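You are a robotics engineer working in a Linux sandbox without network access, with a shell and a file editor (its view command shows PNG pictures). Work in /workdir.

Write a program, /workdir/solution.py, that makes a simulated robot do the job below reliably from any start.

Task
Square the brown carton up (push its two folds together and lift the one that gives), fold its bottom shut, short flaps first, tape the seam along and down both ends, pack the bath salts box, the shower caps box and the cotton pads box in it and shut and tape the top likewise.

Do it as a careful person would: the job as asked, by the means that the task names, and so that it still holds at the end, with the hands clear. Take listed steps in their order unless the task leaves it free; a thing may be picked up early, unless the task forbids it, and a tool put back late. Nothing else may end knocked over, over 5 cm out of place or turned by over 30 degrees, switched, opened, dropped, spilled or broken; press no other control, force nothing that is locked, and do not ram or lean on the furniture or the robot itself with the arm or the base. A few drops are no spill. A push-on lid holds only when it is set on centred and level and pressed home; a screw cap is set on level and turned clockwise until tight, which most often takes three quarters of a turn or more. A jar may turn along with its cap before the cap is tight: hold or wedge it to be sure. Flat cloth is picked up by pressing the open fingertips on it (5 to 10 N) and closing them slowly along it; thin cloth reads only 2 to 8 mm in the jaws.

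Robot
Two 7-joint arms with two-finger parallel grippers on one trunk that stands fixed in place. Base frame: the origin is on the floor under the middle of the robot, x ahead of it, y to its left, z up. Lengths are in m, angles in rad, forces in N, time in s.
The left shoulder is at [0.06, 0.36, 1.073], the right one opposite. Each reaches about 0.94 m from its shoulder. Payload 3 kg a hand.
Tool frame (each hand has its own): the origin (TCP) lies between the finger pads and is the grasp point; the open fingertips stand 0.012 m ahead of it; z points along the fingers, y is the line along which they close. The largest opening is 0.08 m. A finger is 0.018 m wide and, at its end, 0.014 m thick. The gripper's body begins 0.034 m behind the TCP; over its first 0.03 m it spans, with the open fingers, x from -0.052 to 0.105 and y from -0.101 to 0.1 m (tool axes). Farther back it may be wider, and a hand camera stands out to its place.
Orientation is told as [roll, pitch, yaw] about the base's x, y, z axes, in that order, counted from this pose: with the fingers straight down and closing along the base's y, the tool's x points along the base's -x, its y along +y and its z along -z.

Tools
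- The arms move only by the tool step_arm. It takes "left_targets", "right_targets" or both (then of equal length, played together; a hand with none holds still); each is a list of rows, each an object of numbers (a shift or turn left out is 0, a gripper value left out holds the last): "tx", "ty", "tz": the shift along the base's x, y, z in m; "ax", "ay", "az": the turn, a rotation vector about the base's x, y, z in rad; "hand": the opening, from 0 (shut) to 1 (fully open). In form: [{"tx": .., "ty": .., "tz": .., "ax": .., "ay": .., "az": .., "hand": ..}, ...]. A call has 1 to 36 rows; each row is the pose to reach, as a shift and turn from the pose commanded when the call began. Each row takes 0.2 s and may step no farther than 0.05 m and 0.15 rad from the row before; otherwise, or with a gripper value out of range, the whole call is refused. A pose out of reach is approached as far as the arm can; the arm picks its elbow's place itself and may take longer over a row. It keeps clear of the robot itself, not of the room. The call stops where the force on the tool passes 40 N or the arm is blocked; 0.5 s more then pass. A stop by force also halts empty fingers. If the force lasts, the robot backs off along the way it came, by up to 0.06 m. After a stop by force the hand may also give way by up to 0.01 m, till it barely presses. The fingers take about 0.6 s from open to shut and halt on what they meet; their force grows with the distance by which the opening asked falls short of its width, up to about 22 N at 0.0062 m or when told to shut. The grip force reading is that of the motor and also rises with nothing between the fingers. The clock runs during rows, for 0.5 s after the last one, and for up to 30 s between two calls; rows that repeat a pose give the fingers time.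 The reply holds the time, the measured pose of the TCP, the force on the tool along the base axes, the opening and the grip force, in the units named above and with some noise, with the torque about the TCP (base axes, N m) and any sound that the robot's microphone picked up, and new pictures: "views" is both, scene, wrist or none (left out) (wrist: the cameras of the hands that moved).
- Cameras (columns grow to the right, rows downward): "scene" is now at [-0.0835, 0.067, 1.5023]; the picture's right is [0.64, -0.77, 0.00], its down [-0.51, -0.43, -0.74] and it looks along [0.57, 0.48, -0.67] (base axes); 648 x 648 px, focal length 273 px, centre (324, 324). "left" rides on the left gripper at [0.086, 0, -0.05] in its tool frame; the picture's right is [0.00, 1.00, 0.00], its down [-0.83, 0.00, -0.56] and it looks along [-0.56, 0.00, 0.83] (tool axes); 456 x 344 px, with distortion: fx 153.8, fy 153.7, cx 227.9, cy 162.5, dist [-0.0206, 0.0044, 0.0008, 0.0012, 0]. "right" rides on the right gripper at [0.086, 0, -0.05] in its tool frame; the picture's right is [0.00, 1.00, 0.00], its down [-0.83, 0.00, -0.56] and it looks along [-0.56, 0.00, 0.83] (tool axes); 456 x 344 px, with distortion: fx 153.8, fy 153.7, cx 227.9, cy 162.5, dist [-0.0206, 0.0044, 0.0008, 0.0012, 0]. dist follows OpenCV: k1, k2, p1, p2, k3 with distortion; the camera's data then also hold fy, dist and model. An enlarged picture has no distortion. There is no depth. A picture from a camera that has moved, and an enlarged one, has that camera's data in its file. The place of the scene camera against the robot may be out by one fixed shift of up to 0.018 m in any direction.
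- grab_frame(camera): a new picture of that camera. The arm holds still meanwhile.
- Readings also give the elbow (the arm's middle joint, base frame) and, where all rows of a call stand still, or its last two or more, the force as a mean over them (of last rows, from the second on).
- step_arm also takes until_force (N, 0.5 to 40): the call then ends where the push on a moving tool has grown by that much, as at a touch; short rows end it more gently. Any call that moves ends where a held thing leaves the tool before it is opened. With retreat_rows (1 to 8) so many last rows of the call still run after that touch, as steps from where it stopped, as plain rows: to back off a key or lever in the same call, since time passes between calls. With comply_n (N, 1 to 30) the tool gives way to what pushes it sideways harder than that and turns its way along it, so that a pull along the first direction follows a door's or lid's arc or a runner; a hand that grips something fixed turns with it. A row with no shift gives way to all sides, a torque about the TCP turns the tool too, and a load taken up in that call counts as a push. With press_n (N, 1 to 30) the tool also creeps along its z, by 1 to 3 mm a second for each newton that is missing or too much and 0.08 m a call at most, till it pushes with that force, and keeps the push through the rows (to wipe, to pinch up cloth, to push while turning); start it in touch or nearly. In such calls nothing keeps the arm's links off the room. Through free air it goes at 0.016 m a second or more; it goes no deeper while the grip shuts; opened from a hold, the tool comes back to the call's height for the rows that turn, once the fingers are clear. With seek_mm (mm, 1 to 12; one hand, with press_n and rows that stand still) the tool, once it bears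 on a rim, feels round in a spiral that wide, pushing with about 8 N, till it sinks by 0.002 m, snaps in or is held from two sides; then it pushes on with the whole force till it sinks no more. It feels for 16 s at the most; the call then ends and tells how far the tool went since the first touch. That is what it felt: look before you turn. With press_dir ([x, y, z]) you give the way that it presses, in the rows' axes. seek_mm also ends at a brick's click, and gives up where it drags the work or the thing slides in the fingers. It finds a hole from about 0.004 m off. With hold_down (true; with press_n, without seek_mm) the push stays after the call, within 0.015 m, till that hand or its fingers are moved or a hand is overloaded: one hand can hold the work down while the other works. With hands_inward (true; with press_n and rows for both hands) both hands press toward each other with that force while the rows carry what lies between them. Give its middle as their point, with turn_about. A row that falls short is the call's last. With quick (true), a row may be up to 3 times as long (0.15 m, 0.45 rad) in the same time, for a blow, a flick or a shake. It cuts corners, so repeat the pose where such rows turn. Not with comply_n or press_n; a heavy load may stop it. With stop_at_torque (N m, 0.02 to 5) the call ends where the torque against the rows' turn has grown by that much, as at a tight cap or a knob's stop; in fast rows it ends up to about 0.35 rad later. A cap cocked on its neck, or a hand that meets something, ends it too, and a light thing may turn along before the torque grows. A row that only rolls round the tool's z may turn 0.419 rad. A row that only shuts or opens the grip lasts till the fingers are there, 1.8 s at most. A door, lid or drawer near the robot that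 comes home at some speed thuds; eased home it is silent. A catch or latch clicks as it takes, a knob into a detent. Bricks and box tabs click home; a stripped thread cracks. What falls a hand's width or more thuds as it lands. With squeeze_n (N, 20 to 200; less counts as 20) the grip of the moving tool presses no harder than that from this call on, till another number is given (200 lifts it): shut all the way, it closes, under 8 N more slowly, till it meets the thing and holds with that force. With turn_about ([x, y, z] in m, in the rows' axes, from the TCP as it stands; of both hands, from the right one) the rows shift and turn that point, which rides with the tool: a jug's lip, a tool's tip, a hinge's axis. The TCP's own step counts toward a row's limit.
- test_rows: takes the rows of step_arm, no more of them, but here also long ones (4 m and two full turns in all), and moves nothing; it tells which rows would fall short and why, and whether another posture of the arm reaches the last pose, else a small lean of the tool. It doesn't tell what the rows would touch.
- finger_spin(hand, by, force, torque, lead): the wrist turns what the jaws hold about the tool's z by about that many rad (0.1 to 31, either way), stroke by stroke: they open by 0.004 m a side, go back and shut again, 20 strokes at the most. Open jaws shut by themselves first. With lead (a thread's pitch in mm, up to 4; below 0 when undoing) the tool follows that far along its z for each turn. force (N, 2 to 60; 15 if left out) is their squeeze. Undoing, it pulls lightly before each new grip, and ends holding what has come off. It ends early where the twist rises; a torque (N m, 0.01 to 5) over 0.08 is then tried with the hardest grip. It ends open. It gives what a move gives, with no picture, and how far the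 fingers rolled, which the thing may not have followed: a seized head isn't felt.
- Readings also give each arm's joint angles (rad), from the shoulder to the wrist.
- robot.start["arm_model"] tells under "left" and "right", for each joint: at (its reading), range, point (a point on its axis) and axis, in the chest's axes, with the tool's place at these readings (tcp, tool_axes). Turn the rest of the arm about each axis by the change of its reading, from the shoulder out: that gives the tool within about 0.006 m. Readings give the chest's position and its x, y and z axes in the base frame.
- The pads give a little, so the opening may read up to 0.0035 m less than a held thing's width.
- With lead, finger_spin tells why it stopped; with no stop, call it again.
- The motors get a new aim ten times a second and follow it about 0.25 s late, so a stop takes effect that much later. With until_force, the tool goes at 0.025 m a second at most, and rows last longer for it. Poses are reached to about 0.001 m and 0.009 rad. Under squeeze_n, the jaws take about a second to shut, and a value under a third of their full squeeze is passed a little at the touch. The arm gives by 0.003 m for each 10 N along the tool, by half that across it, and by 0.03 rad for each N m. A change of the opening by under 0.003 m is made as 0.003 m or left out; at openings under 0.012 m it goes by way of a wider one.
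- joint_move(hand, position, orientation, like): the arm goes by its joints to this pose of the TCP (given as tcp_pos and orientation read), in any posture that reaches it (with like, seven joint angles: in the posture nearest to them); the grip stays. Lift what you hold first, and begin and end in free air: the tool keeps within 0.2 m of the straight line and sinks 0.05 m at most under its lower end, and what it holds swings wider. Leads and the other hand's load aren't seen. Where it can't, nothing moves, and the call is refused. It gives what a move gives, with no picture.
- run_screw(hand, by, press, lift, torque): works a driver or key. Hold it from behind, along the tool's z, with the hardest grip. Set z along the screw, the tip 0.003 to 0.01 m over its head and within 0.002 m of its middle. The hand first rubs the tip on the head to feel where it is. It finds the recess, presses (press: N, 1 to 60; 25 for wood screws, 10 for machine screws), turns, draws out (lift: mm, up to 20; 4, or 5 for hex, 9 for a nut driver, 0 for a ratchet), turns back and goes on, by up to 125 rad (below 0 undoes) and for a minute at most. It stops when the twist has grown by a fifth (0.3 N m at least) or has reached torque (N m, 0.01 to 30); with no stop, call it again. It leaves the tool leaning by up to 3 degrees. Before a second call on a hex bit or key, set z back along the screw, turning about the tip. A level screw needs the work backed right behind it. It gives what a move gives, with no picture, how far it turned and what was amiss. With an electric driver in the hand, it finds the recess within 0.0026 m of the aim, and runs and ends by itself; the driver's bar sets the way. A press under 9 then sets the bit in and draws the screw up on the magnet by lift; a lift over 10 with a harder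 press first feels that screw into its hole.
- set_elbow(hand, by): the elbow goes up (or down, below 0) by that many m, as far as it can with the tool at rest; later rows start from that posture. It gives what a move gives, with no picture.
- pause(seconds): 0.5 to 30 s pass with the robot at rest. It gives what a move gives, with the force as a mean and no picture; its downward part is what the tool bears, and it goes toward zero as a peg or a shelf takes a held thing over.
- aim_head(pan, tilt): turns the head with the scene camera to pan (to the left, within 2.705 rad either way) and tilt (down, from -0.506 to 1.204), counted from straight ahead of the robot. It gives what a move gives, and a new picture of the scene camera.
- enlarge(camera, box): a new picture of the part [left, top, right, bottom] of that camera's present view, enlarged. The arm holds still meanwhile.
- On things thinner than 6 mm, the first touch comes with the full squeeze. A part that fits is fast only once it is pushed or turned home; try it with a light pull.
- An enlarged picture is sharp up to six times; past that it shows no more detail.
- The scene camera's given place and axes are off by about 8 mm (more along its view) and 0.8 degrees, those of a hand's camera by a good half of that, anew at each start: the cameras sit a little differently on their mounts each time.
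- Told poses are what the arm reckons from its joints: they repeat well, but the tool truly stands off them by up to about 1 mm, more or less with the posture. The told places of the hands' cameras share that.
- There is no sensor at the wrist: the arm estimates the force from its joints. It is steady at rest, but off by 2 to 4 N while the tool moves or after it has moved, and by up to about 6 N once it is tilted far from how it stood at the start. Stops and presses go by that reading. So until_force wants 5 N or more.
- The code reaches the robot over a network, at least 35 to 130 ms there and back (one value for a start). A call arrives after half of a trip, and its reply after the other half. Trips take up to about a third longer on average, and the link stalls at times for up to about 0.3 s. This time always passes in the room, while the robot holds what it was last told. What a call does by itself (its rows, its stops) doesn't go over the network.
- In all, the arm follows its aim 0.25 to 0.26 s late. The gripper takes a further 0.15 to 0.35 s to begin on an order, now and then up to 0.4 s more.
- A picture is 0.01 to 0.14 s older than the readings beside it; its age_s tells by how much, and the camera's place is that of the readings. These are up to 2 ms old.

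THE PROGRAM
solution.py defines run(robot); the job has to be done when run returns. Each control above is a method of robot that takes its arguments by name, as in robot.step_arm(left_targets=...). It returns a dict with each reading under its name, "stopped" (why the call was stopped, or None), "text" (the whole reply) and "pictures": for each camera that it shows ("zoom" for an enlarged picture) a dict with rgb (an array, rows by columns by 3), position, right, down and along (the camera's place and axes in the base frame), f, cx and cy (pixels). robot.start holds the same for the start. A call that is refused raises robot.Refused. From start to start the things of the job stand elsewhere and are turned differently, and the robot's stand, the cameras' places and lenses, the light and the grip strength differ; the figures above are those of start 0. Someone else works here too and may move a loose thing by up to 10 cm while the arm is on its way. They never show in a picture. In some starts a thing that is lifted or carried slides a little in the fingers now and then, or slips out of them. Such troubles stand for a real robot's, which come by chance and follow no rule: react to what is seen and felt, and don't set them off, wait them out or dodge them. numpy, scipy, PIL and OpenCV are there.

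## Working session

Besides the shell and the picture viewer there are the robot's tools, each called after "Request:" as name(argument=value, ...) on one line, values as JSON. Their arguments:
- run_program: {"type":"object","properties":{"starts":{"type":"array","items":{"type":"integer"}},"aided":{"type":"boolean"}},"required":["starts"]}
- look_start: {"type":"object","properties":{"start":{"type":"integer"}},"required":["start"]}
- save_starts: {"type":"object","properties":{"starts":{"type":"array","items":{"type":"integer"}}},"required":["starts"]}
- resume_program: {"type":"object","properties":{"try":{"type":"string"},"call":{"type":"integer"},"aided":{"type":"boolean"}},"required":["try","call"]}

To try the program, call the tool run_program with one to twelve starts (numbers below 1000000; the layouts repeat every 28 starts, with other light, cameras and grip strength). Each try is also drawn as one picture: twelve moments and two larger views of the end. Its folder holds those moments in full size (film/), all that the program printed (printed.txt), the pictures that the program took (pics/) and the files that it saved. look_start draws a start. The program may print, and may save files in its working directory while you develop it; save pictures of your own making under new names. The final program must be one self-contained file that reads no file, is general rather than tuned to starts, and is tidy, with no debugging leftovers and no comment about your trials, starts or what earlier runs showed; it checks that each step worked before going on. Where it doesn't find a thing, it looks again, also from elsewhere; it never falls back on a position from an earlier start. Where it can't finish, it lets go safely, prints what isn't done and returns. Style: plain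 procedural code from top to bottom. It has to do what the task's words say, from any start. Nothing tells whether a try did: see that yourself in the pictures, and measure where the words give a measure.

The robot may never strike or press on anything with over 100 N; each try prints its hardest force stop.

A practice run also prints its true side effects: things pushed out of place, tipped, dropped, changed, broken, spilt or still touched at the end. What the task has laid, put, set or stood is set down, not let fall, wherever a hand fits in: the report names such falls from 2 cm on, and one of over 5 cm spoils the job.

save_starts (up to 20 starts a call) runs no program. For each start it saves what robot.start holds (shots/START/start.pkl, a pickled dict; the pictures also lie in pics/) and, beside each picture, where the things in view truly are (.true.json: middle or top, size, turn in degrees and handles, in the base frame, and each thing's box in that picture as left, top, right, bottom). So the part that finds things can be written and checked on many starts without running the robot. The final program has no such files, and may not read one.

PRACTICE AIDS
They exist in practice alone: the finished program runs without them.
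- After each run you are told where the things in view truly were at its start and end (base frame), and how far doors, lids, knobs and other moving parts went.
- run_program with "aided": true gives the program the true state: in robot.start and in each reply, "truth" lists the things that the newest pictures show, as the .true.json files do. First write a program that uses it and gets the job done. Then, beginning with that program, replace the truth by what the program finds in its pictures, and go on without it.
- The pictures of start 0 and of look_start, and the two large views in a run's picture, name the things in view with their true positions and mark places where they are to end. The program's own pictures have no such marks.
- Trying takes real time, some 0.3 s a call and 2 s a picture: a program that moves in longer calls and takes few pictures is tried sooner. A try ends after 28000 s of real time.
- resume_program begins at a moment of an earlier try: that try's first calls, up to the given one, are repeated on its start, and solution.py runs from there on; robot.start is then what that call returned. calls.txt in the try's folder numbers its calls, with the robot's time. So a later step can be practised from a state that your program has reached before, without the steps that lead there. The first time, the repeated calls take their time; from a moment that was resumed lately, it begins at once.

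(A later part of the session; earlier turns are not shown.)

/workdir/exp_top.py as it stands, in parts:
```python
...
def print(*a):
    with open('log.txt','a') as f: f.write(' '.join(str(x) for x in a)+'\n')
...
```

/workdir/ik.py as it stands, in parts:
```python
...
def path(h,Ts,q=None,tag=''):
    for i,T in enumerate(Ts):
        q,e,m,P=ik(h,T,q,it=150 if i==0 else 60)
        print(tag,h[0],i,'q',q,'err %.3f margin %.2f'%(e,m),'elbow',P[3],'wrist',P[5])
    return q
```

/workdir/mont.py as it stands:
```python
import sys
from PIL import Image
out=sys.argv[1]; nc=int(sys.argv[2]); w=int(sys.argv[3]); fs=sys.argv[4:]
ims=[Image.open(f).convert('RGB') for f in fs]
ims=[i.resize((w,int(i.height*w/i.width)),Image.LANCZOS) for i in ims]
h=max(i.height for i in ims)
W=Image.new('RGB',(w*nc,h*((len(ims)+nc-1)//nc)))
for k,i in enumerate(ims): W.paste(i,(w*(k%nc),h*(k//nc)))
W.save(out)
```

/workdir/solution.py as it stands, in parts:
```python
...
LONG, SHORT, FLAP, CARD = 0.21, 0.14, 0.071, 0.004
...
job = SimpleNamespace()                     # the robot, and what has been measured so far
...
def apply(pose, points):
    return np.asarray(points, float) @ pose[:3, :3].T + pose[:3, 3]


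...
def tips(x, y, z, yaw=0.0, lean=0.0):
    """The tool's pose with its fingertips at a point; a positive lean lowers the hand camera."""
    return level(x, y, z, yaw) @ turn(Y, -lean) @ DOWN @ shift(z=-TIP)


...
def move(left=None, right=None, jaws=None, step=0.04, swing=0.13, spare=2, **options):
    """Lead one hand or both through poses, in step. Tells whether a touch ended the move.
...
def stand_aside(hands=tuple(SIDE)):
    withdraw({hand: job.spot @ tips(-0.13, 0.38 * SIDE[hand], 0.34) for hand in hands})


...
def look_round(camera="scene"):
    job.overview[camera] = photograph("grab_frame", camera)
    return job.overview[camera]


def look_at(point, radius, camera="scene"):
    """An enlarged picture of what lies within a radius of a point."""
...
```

View /workdir/pics/ends132.png

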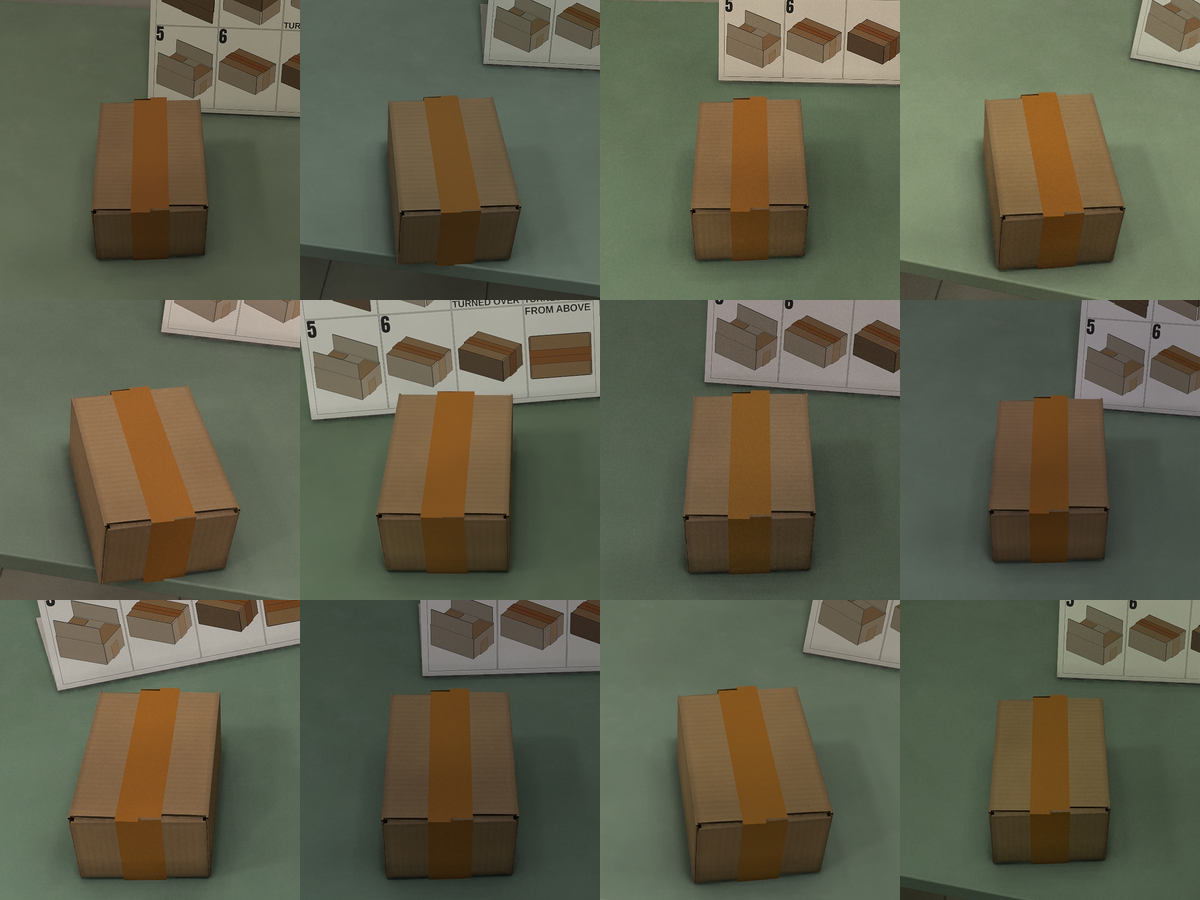

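View /workdir/runs/132_start170/film.png

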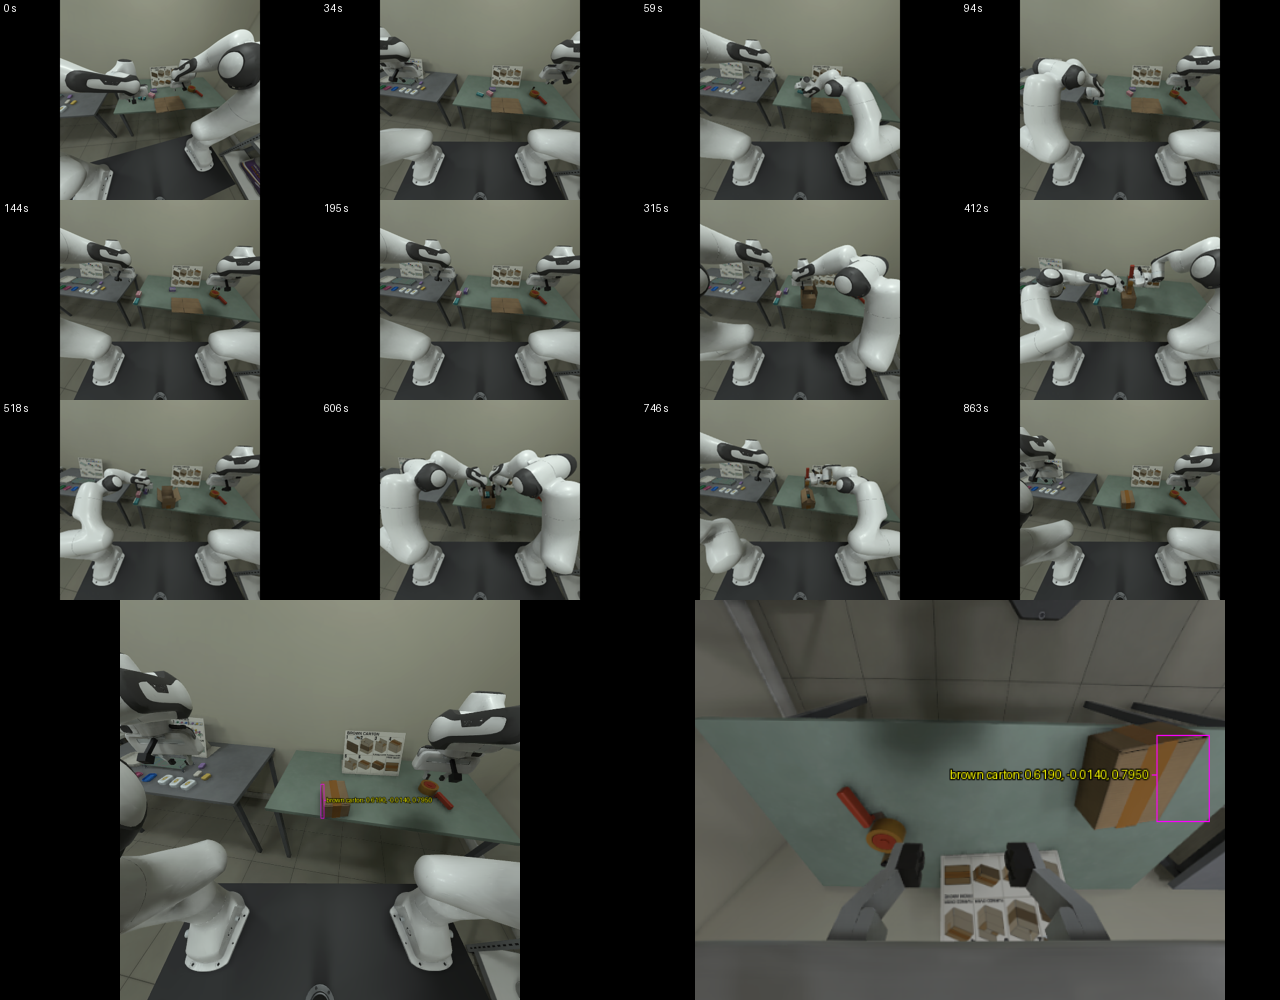

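```bash
cd /workdir && python3 odd.py runs/132_start*; echo; grep -n "seam_is_taped\|place_inside" runs/107_start119/trace.txt | cut -c1-140; ls runs/132_start171/pics | grep png | tr '\n' ' ' | cut -c1-2500; cat tail_stops.py
```

```text
runs/132_start169
   45 x4 after 44 pick_box:767 L(540,36,773) f(0,0,0) o69.9/0 R(430,-500,1162) f(1,0,-1) o23.7/0 w178 b:0,0,0,0 t:0,0,0,0
   55 x2 after 45 pick_box:773 L(540,36,773) f(0,0,0) o51.0/18 R(430,-500,1162) f(2,1,-1) o23.7/0 w178 b:0,0,0,0 t:0,0,0,0
   80 x9 after 64 withdraw:255 L(500,380,1099) f(0,0,-1) o72.0/0 R(430,-500,1162) f(1,1,-1) o23.7/0 w178 b:0,0,0,0 t:0,0,0,0
runs/132_start170
   45 x1 after 44 pick_box:767 L(540,36,773) f(0,0,0) o69.9/0 R(430,-500,1162) f(1,0,-1) o23.7/0 w178 b:0,0,0,0 t:0,0,0,0
   54 x1 after 47 park_box:787 L(530,400,789) f(0,-1,0) o51.0/19 R(430,-500,1162) f(1,-2,0) o23.7/0 w178 b:0,0,0,0 t:0,0,0,0
   56 x1 after 48 park_box:788 L(530,400,773) f(-2,-2,2) o51.0/18 R(430,-500,1162) f(1,-2,0) o23.7/0 w178 b:0,0,0,0 t:0,0,0,0
   59 x2 after 50 withdraw:255 L(500,380,1099) f(-1,0,0) o70.2/0 R(430,-500,1162) f(0,0,0) o23.7/0 w178 b:0,0,0,0 t:0,0,0,0
   74 x7 after 63 park_box:789 L(575,299,794) f(0,-1,0) o72.0/0 R(430,-501,1162) f(1,0,0) o23.7/0 w178 b:0,0,0,0 t:0,0,0,0
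   86 x2 after 64 withdraw:255 L(500,380,1099) f(0,0,-1) o72.0/0 R(430,-500,1162) f(1,1,-1) o23.7/0 w178 b:0,0,0,0 t:0,0,0,0
   106 x10 after 78 withdraw:255 L(500,380,1098) f(0,-1,-1) o68.4/0 R(430,-500,1162) f(0,1,2) o23.7/0 w178 b:0,0,0,0 t:0,0,0,0
   121 x1 after None
   123 x1 after None
   126 x1 after 87 centre_blank:833 L(500,380,1098) f(0,0,-1) o68.4/0 R(608,-260,772) f(-5,0,11) o39.9/0 w178 b:0,0,0,0 t:0,0,
   128 x1 after 88 centre_blank:833 L(500,380,1098) f(-1,-1,0) o68.4/0 R(632,-86,772) f(2,-4,11) o40.2/1 w178 b:0,0,0,0 t:0,0,
   392 x8 after 347 put_gun_down:1214 L(500,380,1099) f(0,0,0) o48.0/0 R(698,-598,799) f(1,-1,-6) o21.9/32 w93 b:89,89,90,90 t
   411 x2 after 348 put_gun_down:1215 L(500,380,1099) f(0,1,0) o48.0/0 R(699,-598,775) f(1,2,-3) o21.9/32 w93 b:89,89,90,90 t:
runs/132_start171
runs/132_start172
   64 x8 after 63 park_box:789 L(575,299,794) f(0,-1,0) o72.0/0 R(430,-501,1162) f(1,0,0) o23.7/0 w178 b:0,0,0,0 t:0,0,0,0
   77 x2 after 64 withdraw:255 L(500,380,1099) f(0,0,-1) o72.0/0 R(430,-500,1162) f(1,1,-1) o23.7/0 w178 b:0,0,0,0 t:0,0,0,0
runs/132_start173
   69 x9 after 64 withdraw:255 L(500,380,1099) f(0,0,-1) o72.0/0 R(430,-500,1162) f(1,1,-1) o23.7/0 w178 b:0,0,0,0 t:0,0,0,0
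   180 x1 after 161 roll_to:1238 L(564,-2,928) f(-4,0,19) o78.6/0 R(781,0,1045) f(4,0,-3) o21.9/31 w93 b:90,94,90,90 t:0,0,1,0
   339 x1 after 328 roll_to:1238 L(562,-1,858) f(-4,1,22) o78.9/0 R(780,-2,1004) f(4,-1,-2) o21.9/32 w93 b:89,89,90,90 t:89,89
   358 x2 after 346 put_gun_down:1214 L(500,379,1099) f(0,0,-1) o48.0/0 R(602,-299,951) f(1,0,-4) o22.2/32 w93 b:89,89,90,90 t
   372 x7 after 347 put_gun_down:1214 L(500,380,1099) f(0,0,0) o48.0/0 R(698,-598,799) f(1,-1,-6) o21.9/32 w93 b:89,89,90,90 t
   381 x1 after 348 put_gun_down:1215 L(500,380,1099) f(0,1,0) o48.0/0 R(699,-598,775) f(1,2,-3) o21.9/32 w93 b:89,89,90,90 t:
runs/132_start174
   155 x1 after 162 roll_to:1238 L(564,-2,928) f(-3,0,18) o78.6/0 R(782,0,1073) f(2,1,-2) o21.9/32 w93 b:90,94,90,90 t:0,0,1,0
runs/132_start175
runs/132_start176
   69 x9 after 64 withdraw:255 L(500,380,1099) f(0,0,-1) o72.0/0 R(430,-500,1162) f(1,1,-1) o23.7/0 w178 b:0,0,0,0 t:0,0,0,0
runs/132_start177
   69 x7 after 64 withdraw:255 L(500,380,1099) f(0,0,-1) o72.0/0 R(430,-500,1162) f(1,1,-1) o23.7/0 w178 b:0,0,0,0 t:0,0,0,0
   226 x1 after 215 put_in:1420 L(675,0,864) f(0,0,-2) o49.2/18 R(500,-380,1098) f(0,-1,0) o80.1/0 w93 b:90,92,90,90 t:0,0,-46
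   229 x2 after 217 put_in:1423 L(677,-1,825) f(-1,-1,2) o62.4/0 R(500,-380,1098) f(1,-2,0) o80.1/0 w93 b:90,92,90,90 t:0,0,-4
   236 x2 after 218 put_in:1424 L(675,1,978) f(0,0,1) o62.4/0 R(500,-380,1098) f(0,-1,0) o80.1/0 w93 b:90,92,90,90 t:0,0,-46,-
   239 x2 after 220 put_in:1426 L(633,200,978) f(0,-2,0) o62.4/0 R(500,-380,1098) f(-2,1,-2) o80.1/0 w93 b:90,92,90,90 t:0,0,-
   242 x4 after 221 withdraw:255 L(500,380,1098) f(0,0,0) o62.4/0 R(500,-380,1098) f(1,-1,-1) o80.1/0 w93 b:90,92,90,90 t:0,0,
   270 x3 after 243 pick_box:767 L(565,301,798) f(0,0,0) o71.7/0 R(500,-380,1098) f(0,0,0) o80.1/0 w93 b:90,92,90,90 t:0,0,-46
   274 x1 after 244 pick_box:773 L(565,301,798) f(0,0,1) o52.5/17 R(500,-380,1098) f(0,0,0) o80.1/0 w93 b:90,92,90,90 t:0,0,-4
   278 x1 after 246 put_in:1419 L(599,251,927) f(-1,0,1) o50.4/0 R(500,-380,1098) f(1,0,-2) o80.1/0 w93 b:90,92,90,90 t:0,0,-4
runs/132_start178
   236 x4 after 245 pick_box:777 L(566,300,818) f(0,0,-1) o52.5/17 R(500,-380,1098) f(1,0,-2) o80.1/0 w93 b:90,92,90,90 t:0,0,
   242 x1 after 246 put_in:1419 L(599,251,927) f(-1,0,1) o50.4/0 R(500,-380,1098) f(1,0,-2) o80.1/0 w93 b:90,92,90,90 t:0,0,-4
runs/132_start179
   68 x9 after 64 withdraw:255 L(500,380,1099) f(0,0,-1) o72.0/0 R(430,-500,1162) f(1,1,-1) o23.7/0 w178 b:0,0,0,0 t:0,0,0,0
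   178 x1 after 161 roll_to:1238 L(564,-2,928) f(-4,0,19) o78.6/0 R(781,0,1045) f(4,0,-3) o21.9/31 w93 b:90,94,90,90 t:0,0,1,0
runs/132_start180
   68 x9 after 64 withdraw:255 L(500,380,1099) f(0,0,-1) o72.0/0 R(430,-500,1162) f(1,1,-1) o23.7/0 w178 b:0,0,0,0 t:0,0,0,0
   176 x1 after 162 roll_to:1238 L(564,-2,928) f(-3,0,18) o78.6/0 R(782,0,1073) f(2,1,-2) o21.9/32 w93 b:90,94,90,90 t:0,0,1,0

000_left.png 000_right.png 000_scene.png 001_scene.png 003_zoom.png 004_zoom.png 007_zoom.png 008_zoom.png 010_zoom.png 011_zoom.png 013_zoom.png 014_zoom.png 017_zoom.png 018_zoom.png 020_zoom.png 021_zoom.png 026_scene.png 027_scene.png 028_zoom.png 033_zoom.png 034_scene.png 035_left.png 036_right.png 037_scene.png 038_zoom.png 039_scene.png 040_zoom.png 041_scene.png 042_zoom.png 043_scene.png 044_zoom.png 046_zoom.png 058_zoom.png 059_scene.png 060_zoom.png 061_zoom.png 063_zoom.png 075_scene.png 076_zoom.png 077_zoom.png 078_zoom.png 080_zoom.png 092_zoom.png 093_zoom.png 094_scene.png 095_zoom.png 096_zoom.png 097_scene.png 098_zoom.png 106_zoom.png 125_zoom.png 136_zoom.png 143_zoom.png 153_zoom.png 161_zoom.png 162_zoom.png 164_zoom.png 177_zoom.png 184_right.png 204_right.png 212_zoom.png 213_zoom.png 214_zoom.png 215_zoom.png 226_zoom.png 227_zoom.png 228_zoom.png 235_zoom.png 236_zoom.png 238_zoom.png 249_left.png 253_zoom.png 254_zoom.png 256_zoom.png 266_left.png 270_zoom.png 271_zoom.png 273_zoom.png 284_left.png 287_zoom.png 293_zoom.png 302_zoom.png 309_zoom.png 317_zoom.png 332_zoom.png 333_zoom.png 336_zoom.png 347_zoom.png 354_right.png 374_right.png 382_zoom.png 383_zoom.png 384_zoom.png 385_zoom.png 386_zoom.png 


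import inspect as _inspect
_call, _count = call, [0]


def call(control, **arguments):
    _count[0] += 1
    reply = _call(control, **arguments)
    why = reply.get("stopped")
    thud = [l for l in reply["text"].splitlines() if l.startswith("heard") and ("thud" in l or "crack" in l)]
    if (why and "as much as was asked" not in why) or thud:
        where = "<".join(f"{f.function}:{f.lineno}" for f in _inspect.stack()[1:5] if not f.function.startswith("move"))
        print(_count[0], where[:70], "|", (why or "").split(";")[0][11:90], thud[:1])
    return reply
```

```bash
cd /workdir && python3 - <<'E'
import glob,os,subprocess
bots,packs=[],[]
for d in sorted(glob.glob('runs/132_start*')):
    P=sorted(glob.glob(d+'/pics/*.png'))
    n=lambda p:int(os.path.basename(p).split('_')[0])
    lefts=[p for p in P if p.endswith('_left.png') and n(p)>100]
    packs.append(lefts[-1])
    rights=[p for p in P if p.endswith('_right.png') and 100<n(p)<n(lefts[0])]
    after=[p for p in P if n(p)>n(rights[-1])]
    run=[after[0]]
    for p in after[1:]:
        if n(p)==n(run[-1])+1: run.append(p)
        else: break
    bots.append(run[-1]); print(d,[n(p) for p in lefts],[n(p) for p in rights],n(run[-1]))
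subprocess.run(['python3','mont.py','pics/bots132.png','6','240',*bots])
subprocess.run(['python3','mont.py','pics/packs132.png','4','380',*packs])
E
for s in 170 173 177 178; do echo $s; ls runs/132_start$s/pics | grep png | awk -F_ '$1>235' | sed 's/.png//' | tr '\n' ' '; echo; done
```

```text
runs/132_start169 [285, 302, 319] [218, 240] 251
runs/132_start170 [312, 329, 346] [243, 265] 276
runs/132_start171 [249, 266, 284] [184, 204] 215
runs/132_start172 [278, 295, 312] [208, 230] 241
runs/132_start173 [278, 295, 312] [208, 231] 242
runs/132_start174 [247, 265, 282] [181, 202] 213
runs/132_start175 [258, 275, 292] [192, 213] 224
runs/132_start176 [264, 281, 298] [197, 218] 230
runs/132_start177 [298, 316, 333] [197, 218] 229
runs/132_start178 [261, 278, 295] [184, 205] 216
runs/132_start179 [276, 293, 310] [205, 228] 239
runs/132_start180 [269, 286, 303] [202, 224] 235
170
237_zoom 243_right 265_right 273_zoom 274_zoom 275_zoom 276_zoom 288_zoom 289_zoom 290_zoom 298_zoom 299_zoom 301_zoom 312_left 315_zoom 316_zoom 318_zoom 329_left 332_zoom 333_zoom 335_zoom 346_left 350_zoom 356_zoom 364_zoom 371_zoom 380_zoom 395_zoom 396_zoom 398_zoom 409_zoom 416_right 436_right 440_zoom 441_zoom 445_zoom 446_scene 447_zoom 448_right 449_zoom 450_zoom 452_zoom 464_zoom 465_zoom 466_zoom 467_zoom 468_zoom 
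173
239_zoom 240_zoom 241_zoom 242_zoom 253_zoom 254_zoom 255_zoom 264_zoom 265_zoom 267_zoom 278_left 281_zoom 282_zoom 284_zoom 295_left 298_zoom 299_zoom 301_zoom 312_left 315_zoom 321_zoom 329_zoom 336_zoom 344_zoom 358_zoom 359_zoom 362_zoom 373_zoom 380_right 401_right 405_zoom 406_zoom 407_scene 408_zoom 411_zoom 412_scene 413_zoom 414_right 415_zoom 416_zoom 418_zoom 430_zoom 431_zoom 432_zoom 433_zoom 434_zoom 
177
239_zoom 240_zoom 241_zoom 249_zoom 250_zoom 252_zoom 258_zoom 259_zoom 262_zoom 269_zoom 270_zoom 271_scene 272_zoom 284_zoom 285_scene 286_zoom 288_zoom 298_left 303_zoom 304_zoom 306_zoom 316_left 320_zoom 321_zoom 323_zoom 333_left 337_zoom 342_zoom 351_zoom 357_zoom 366_zoom 380_zoom 381_zoom 383_zoom 396_zoom 402_right 422_right 430_zoom 431_zoom 432_zoom 433_zoom 434_zoom 
178
237_zoom 238_zoom 240_zoom 245_zoom 247_zoom 248_zoom 250_zoom 261_left 264_zoom 265_zoom 267_zoom 278_left 281_zoom 282_zoom 284_zoom 295_left 299_zoom 304_zoom 314_zoom 321_zoom 329_zoom 344_zoom 345_zoom 347_zoom 359_zoom 365_right 386_right 395_zoom 396_zoom 397_zoom 398_zoom 399_zoom 
```

View /workdir/pics/bots132.png

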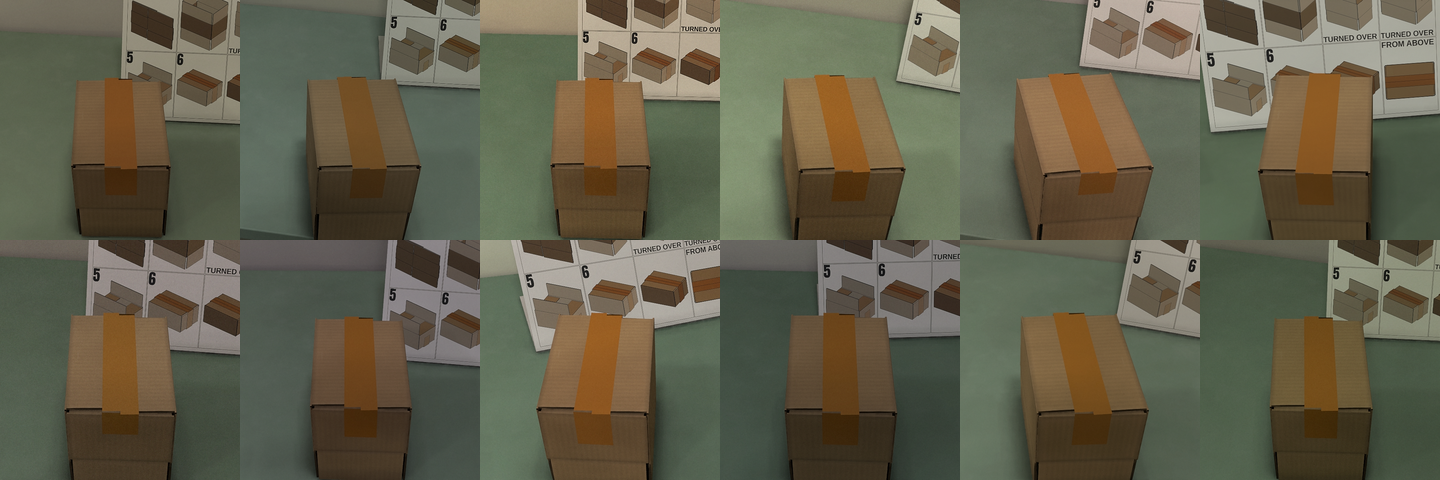

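View /workdir/pics/packs132.png

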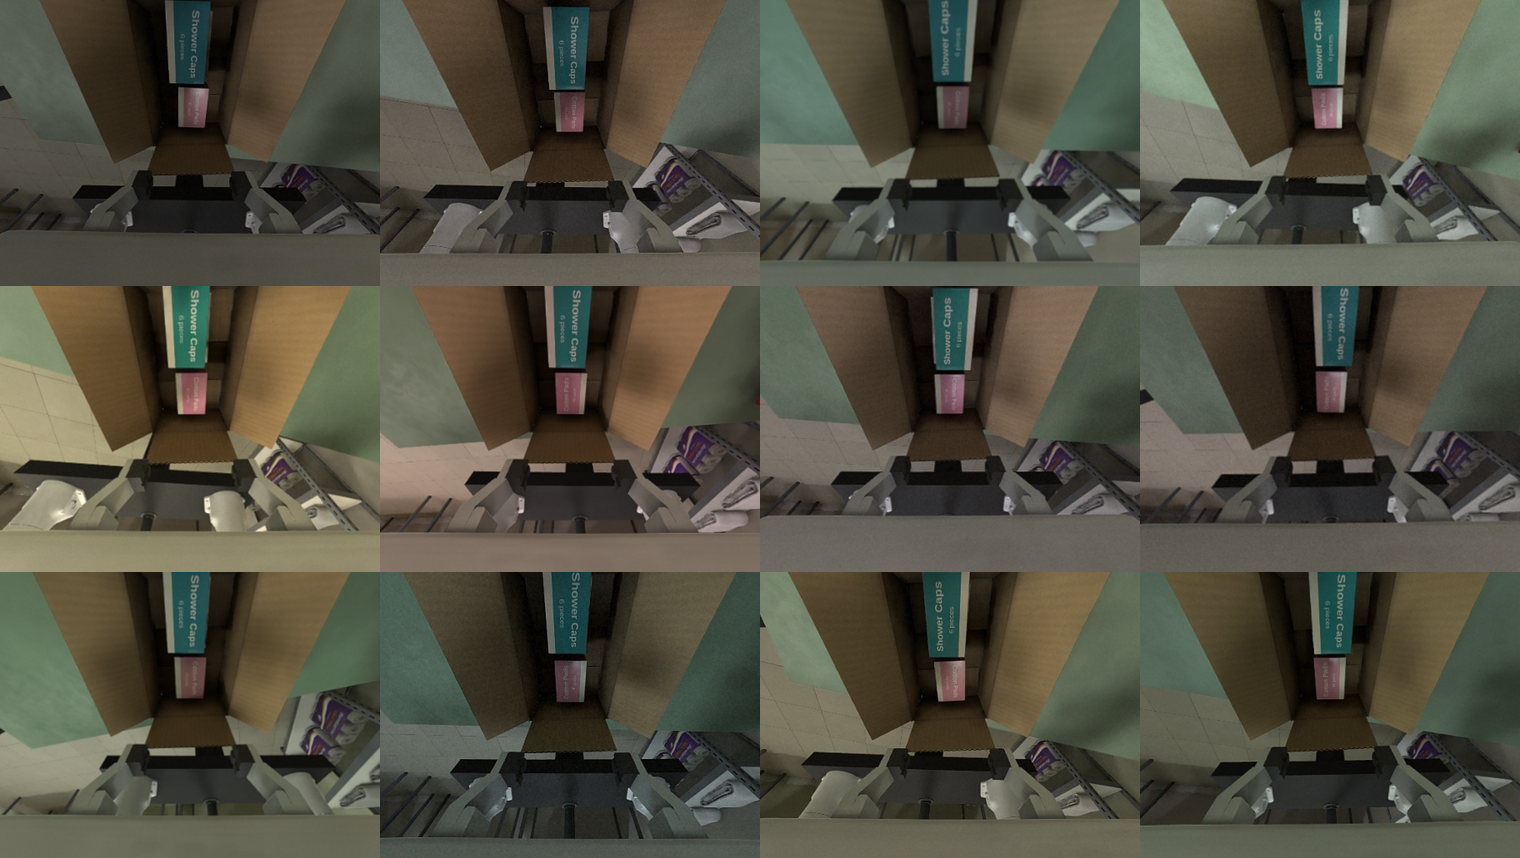

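```bash
cd /workdir && python3 - <<'E'
import glob,os,subprocess
first=[]
for d in sorted(glob.glob('runs/132_start*')):
    P=sorted(glob.glob(d+'/pics/*_left.png'))
    first.append([p for p in P if int(os.path.basename(p).split('_')[0])>100][0])
subprocess.run(['python3','mont.py','pics/first132.png','6','240',*first])
p=lambda s,*ns:[glob.glob(f'runs/132_start{s}/pics/{n:03d}_*.png')[0] for n in ns]
subprocess.run(['python3','mont.py','pics/ev132.png','6','250',*p(170,440,441,447),*p(173,405,408,413),*p(177,249,252,258,259,270,284),*p(178,237,240,245,247,248,250)])
E
for s in 169 170; do echo $s; ls runs/132_start$s/pics | grep png | awk -F_ '$1>36 && $1<135' | sed 's/.png//' | tr '\n' ' '; echo; done
for s in 170 177 178; do echo $s; grep -iv "s step_arm$\|s enlarge$\|s grab_frame$\|s pause$\|s set_elbow$\|aim_head$" runs/132_start$s/calls.txt | head; done
sed -n 218,250p runs/132_start177/calls.txt | tr '\n' ';'; echo; sed -n 205,228p runs/132_start178/calls.txt | tr '\n' ';'
```

```text
169
037_scene 038_zoom 039_scene 040_zoom 041_scene 042_zoom 043_scene 044_zoom 046_zoom 055_zoom 056_scene 057_zoom 058_zoom 060_zoom 072_scene 073_zoom 074_zoom 075_zoom 077_zoom 089_zoom 090_scene 091_zoom 092_zoom 105_zoom 106_zoom 107_scene 108_zoom 110_zoom 121_zoom 122_zoom 123_scene 124_zoom 125_zoom 126_scene 127_zoom 134_zoom 
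170
037_scene 038_zoom 039_scene 040_zoom 041_scene 042_zoom 043_scene 044_zoom 046_zoom 052_zoom 054_zoom 055_scene 056_zoom 057_zoom 070_zoom 071_scene 072_zoom 073_zoom 075_zoom 087_zoom 088_scene 089_zoom 090_zoom 103_zoom 104_zoom 105_scene 106_zoom 108_zoom 119_zoom 120_zoom 121_scene 122_zoom 
170
177
178
218 426.4 s step_arm;219 428.0 s step_arm;220 429.2 s step_arm;221 431.7 s step_arm;222 431.8 s enlarge;223 432.4 s enlarge;224 434.2 s step_arm;225 434.2 s enlarge;226 435.6 s step_arm;227 438.1 s step_arm;228 439.8 s step_arm;229 440.7 s step_arm;230 443.8 s step_arm;231 446.5 s step_arm;232 446.6 s enlarge;233 447.2 s enlarge;234 447.5 s grab_frame;235 447.8 s enlarge;236 451.3 s step_arm;237 452.7 s step_arm;238 454.5 s step_arm;239 456.1 s step_arm;240 457.0 s step_arm;241 458.8 s step_arm;242 460.4 s step_arm;243 465.1 s step_arm;244 466.6 s step_arm;245 471.1 s step_arm;246 471.2 s enlarge;247 471.9 s grab_frame;248 472.1 s enlarge;249 475.2 s step_arm;250 475.2 s enlarge;
205 407.2 s step_arm;206 407.3 s enlarge;207 408.7 s step_arm;208 411.1 s step_arm;209 414.4 s step_arm;210 414.5 s enlarge;211 416.1 s step_arm;212 416.2 s enlarge;213 417.0 s enlarge;214 419.0 s step_arm;215 419.1 s enlarge;216 420.5 s step_arm;217 423.1 s step_arm;218 424.6 s step_arm;219 425.6 s step_arm;220 430.2 s step_arm;221 432.4 s step_arm;222 434.8 s step_arm;223 437.7 s step_arm;224 440.3 s step_arm;225 440.4 s grab_frame;226 442.2 s step_arm;227 444.6 s step_arm;228 444.6 s enlarge;
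```

View /workdir/pics/first132.png

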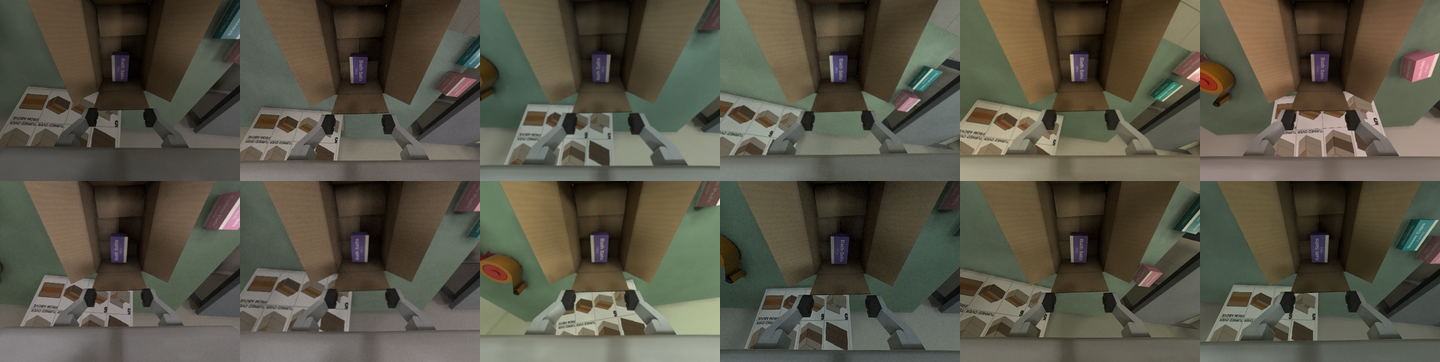

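View /workdir/pics/ev132.png

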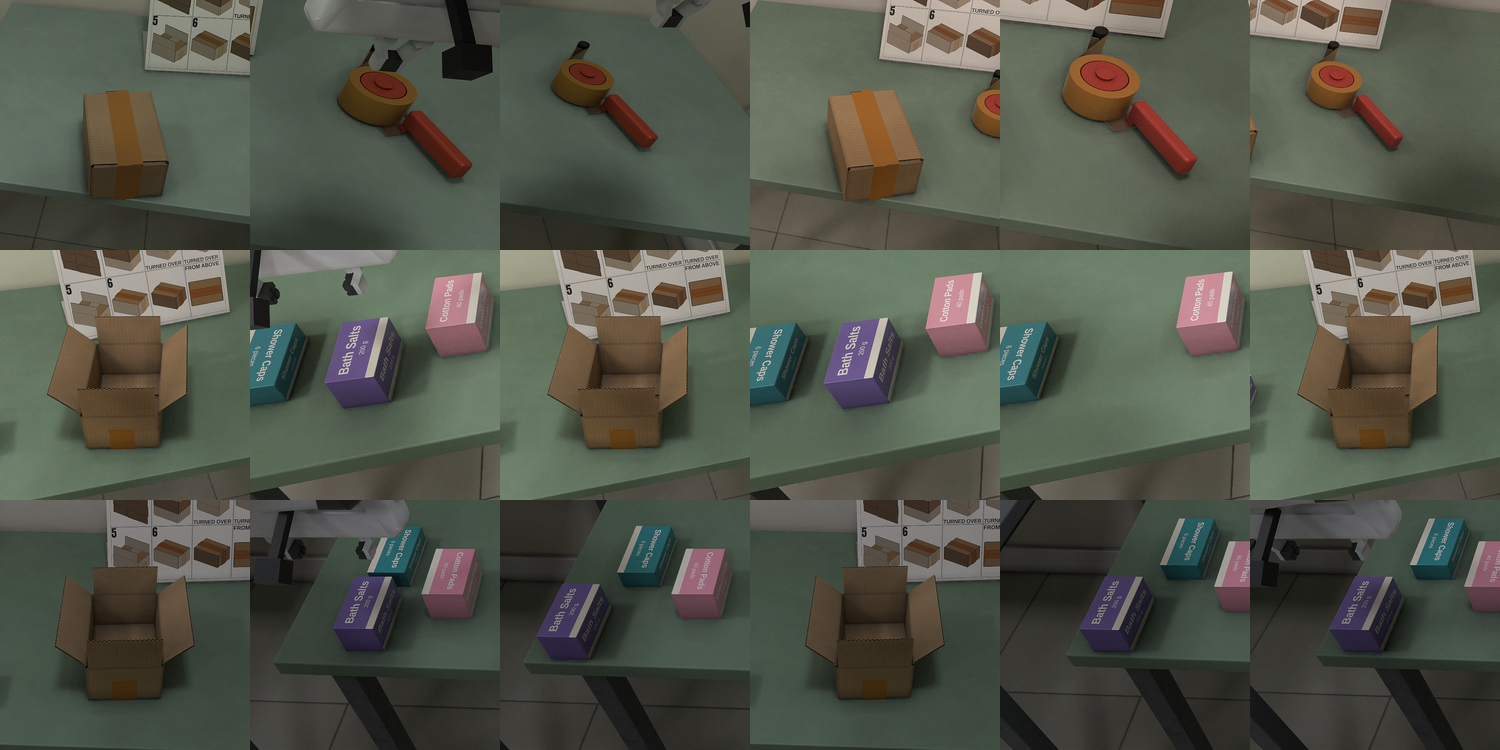

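```bash
cd /workdir; cat mk.sh; ls src
```

```text
#!/bin/bash
# mk.sh final | mk.sh LAST [FIRST trydir]
cd /workdir; cat src/*.py > solution.py
[ "$1" = final ] && exit
python3 - "$@" <<'P'
import sys,pickle
a=sys.argv[1:]; st=''
if len(a)>1:
    b=open(f'runs/{a[2]}/state{a[1]}.pkl','rb').read(); st=__import__('zlib').compress(b).hex(); print('resume',a[2],'call',pickle.loads(b)['n'])
open('solution.py','a').write(open('dev.py').read()+f'FIRST,LAST={a[1] if st else 0},{a[0]}\nSTATE="{st}"\n')
P
a_base.py
b_vision.py
c_front.py
d_carton.py
e_tape.py
f_pack.py
z_run.py
```

```bash
cd /workdir && cat > tail_far.py <<'E'


_run = run


def run(robot):
    _run(robot)
    with suppress(Trouble):
        stand_aside()
        move([job.carton @ tips(0, 0.2, 0.22, -90), job.carton @ tips(0.13, 0.1, 0.19, -180)], step=0.03, jaws=1)
    look_round("left")
    picture = look_at(apply(job.carton, (LONG / 2, 0, 0.055)), 0.1, "left")
    cv2.imwrite("far_wall.png", picture["rgb"][..., ::-1])
E
./mk.sh final; cat tail_stops.py tail_far.py >> solution.py; python3 -c "import ast;ast.parse(open('solution.py').read())"
```

```text
(no output)
```

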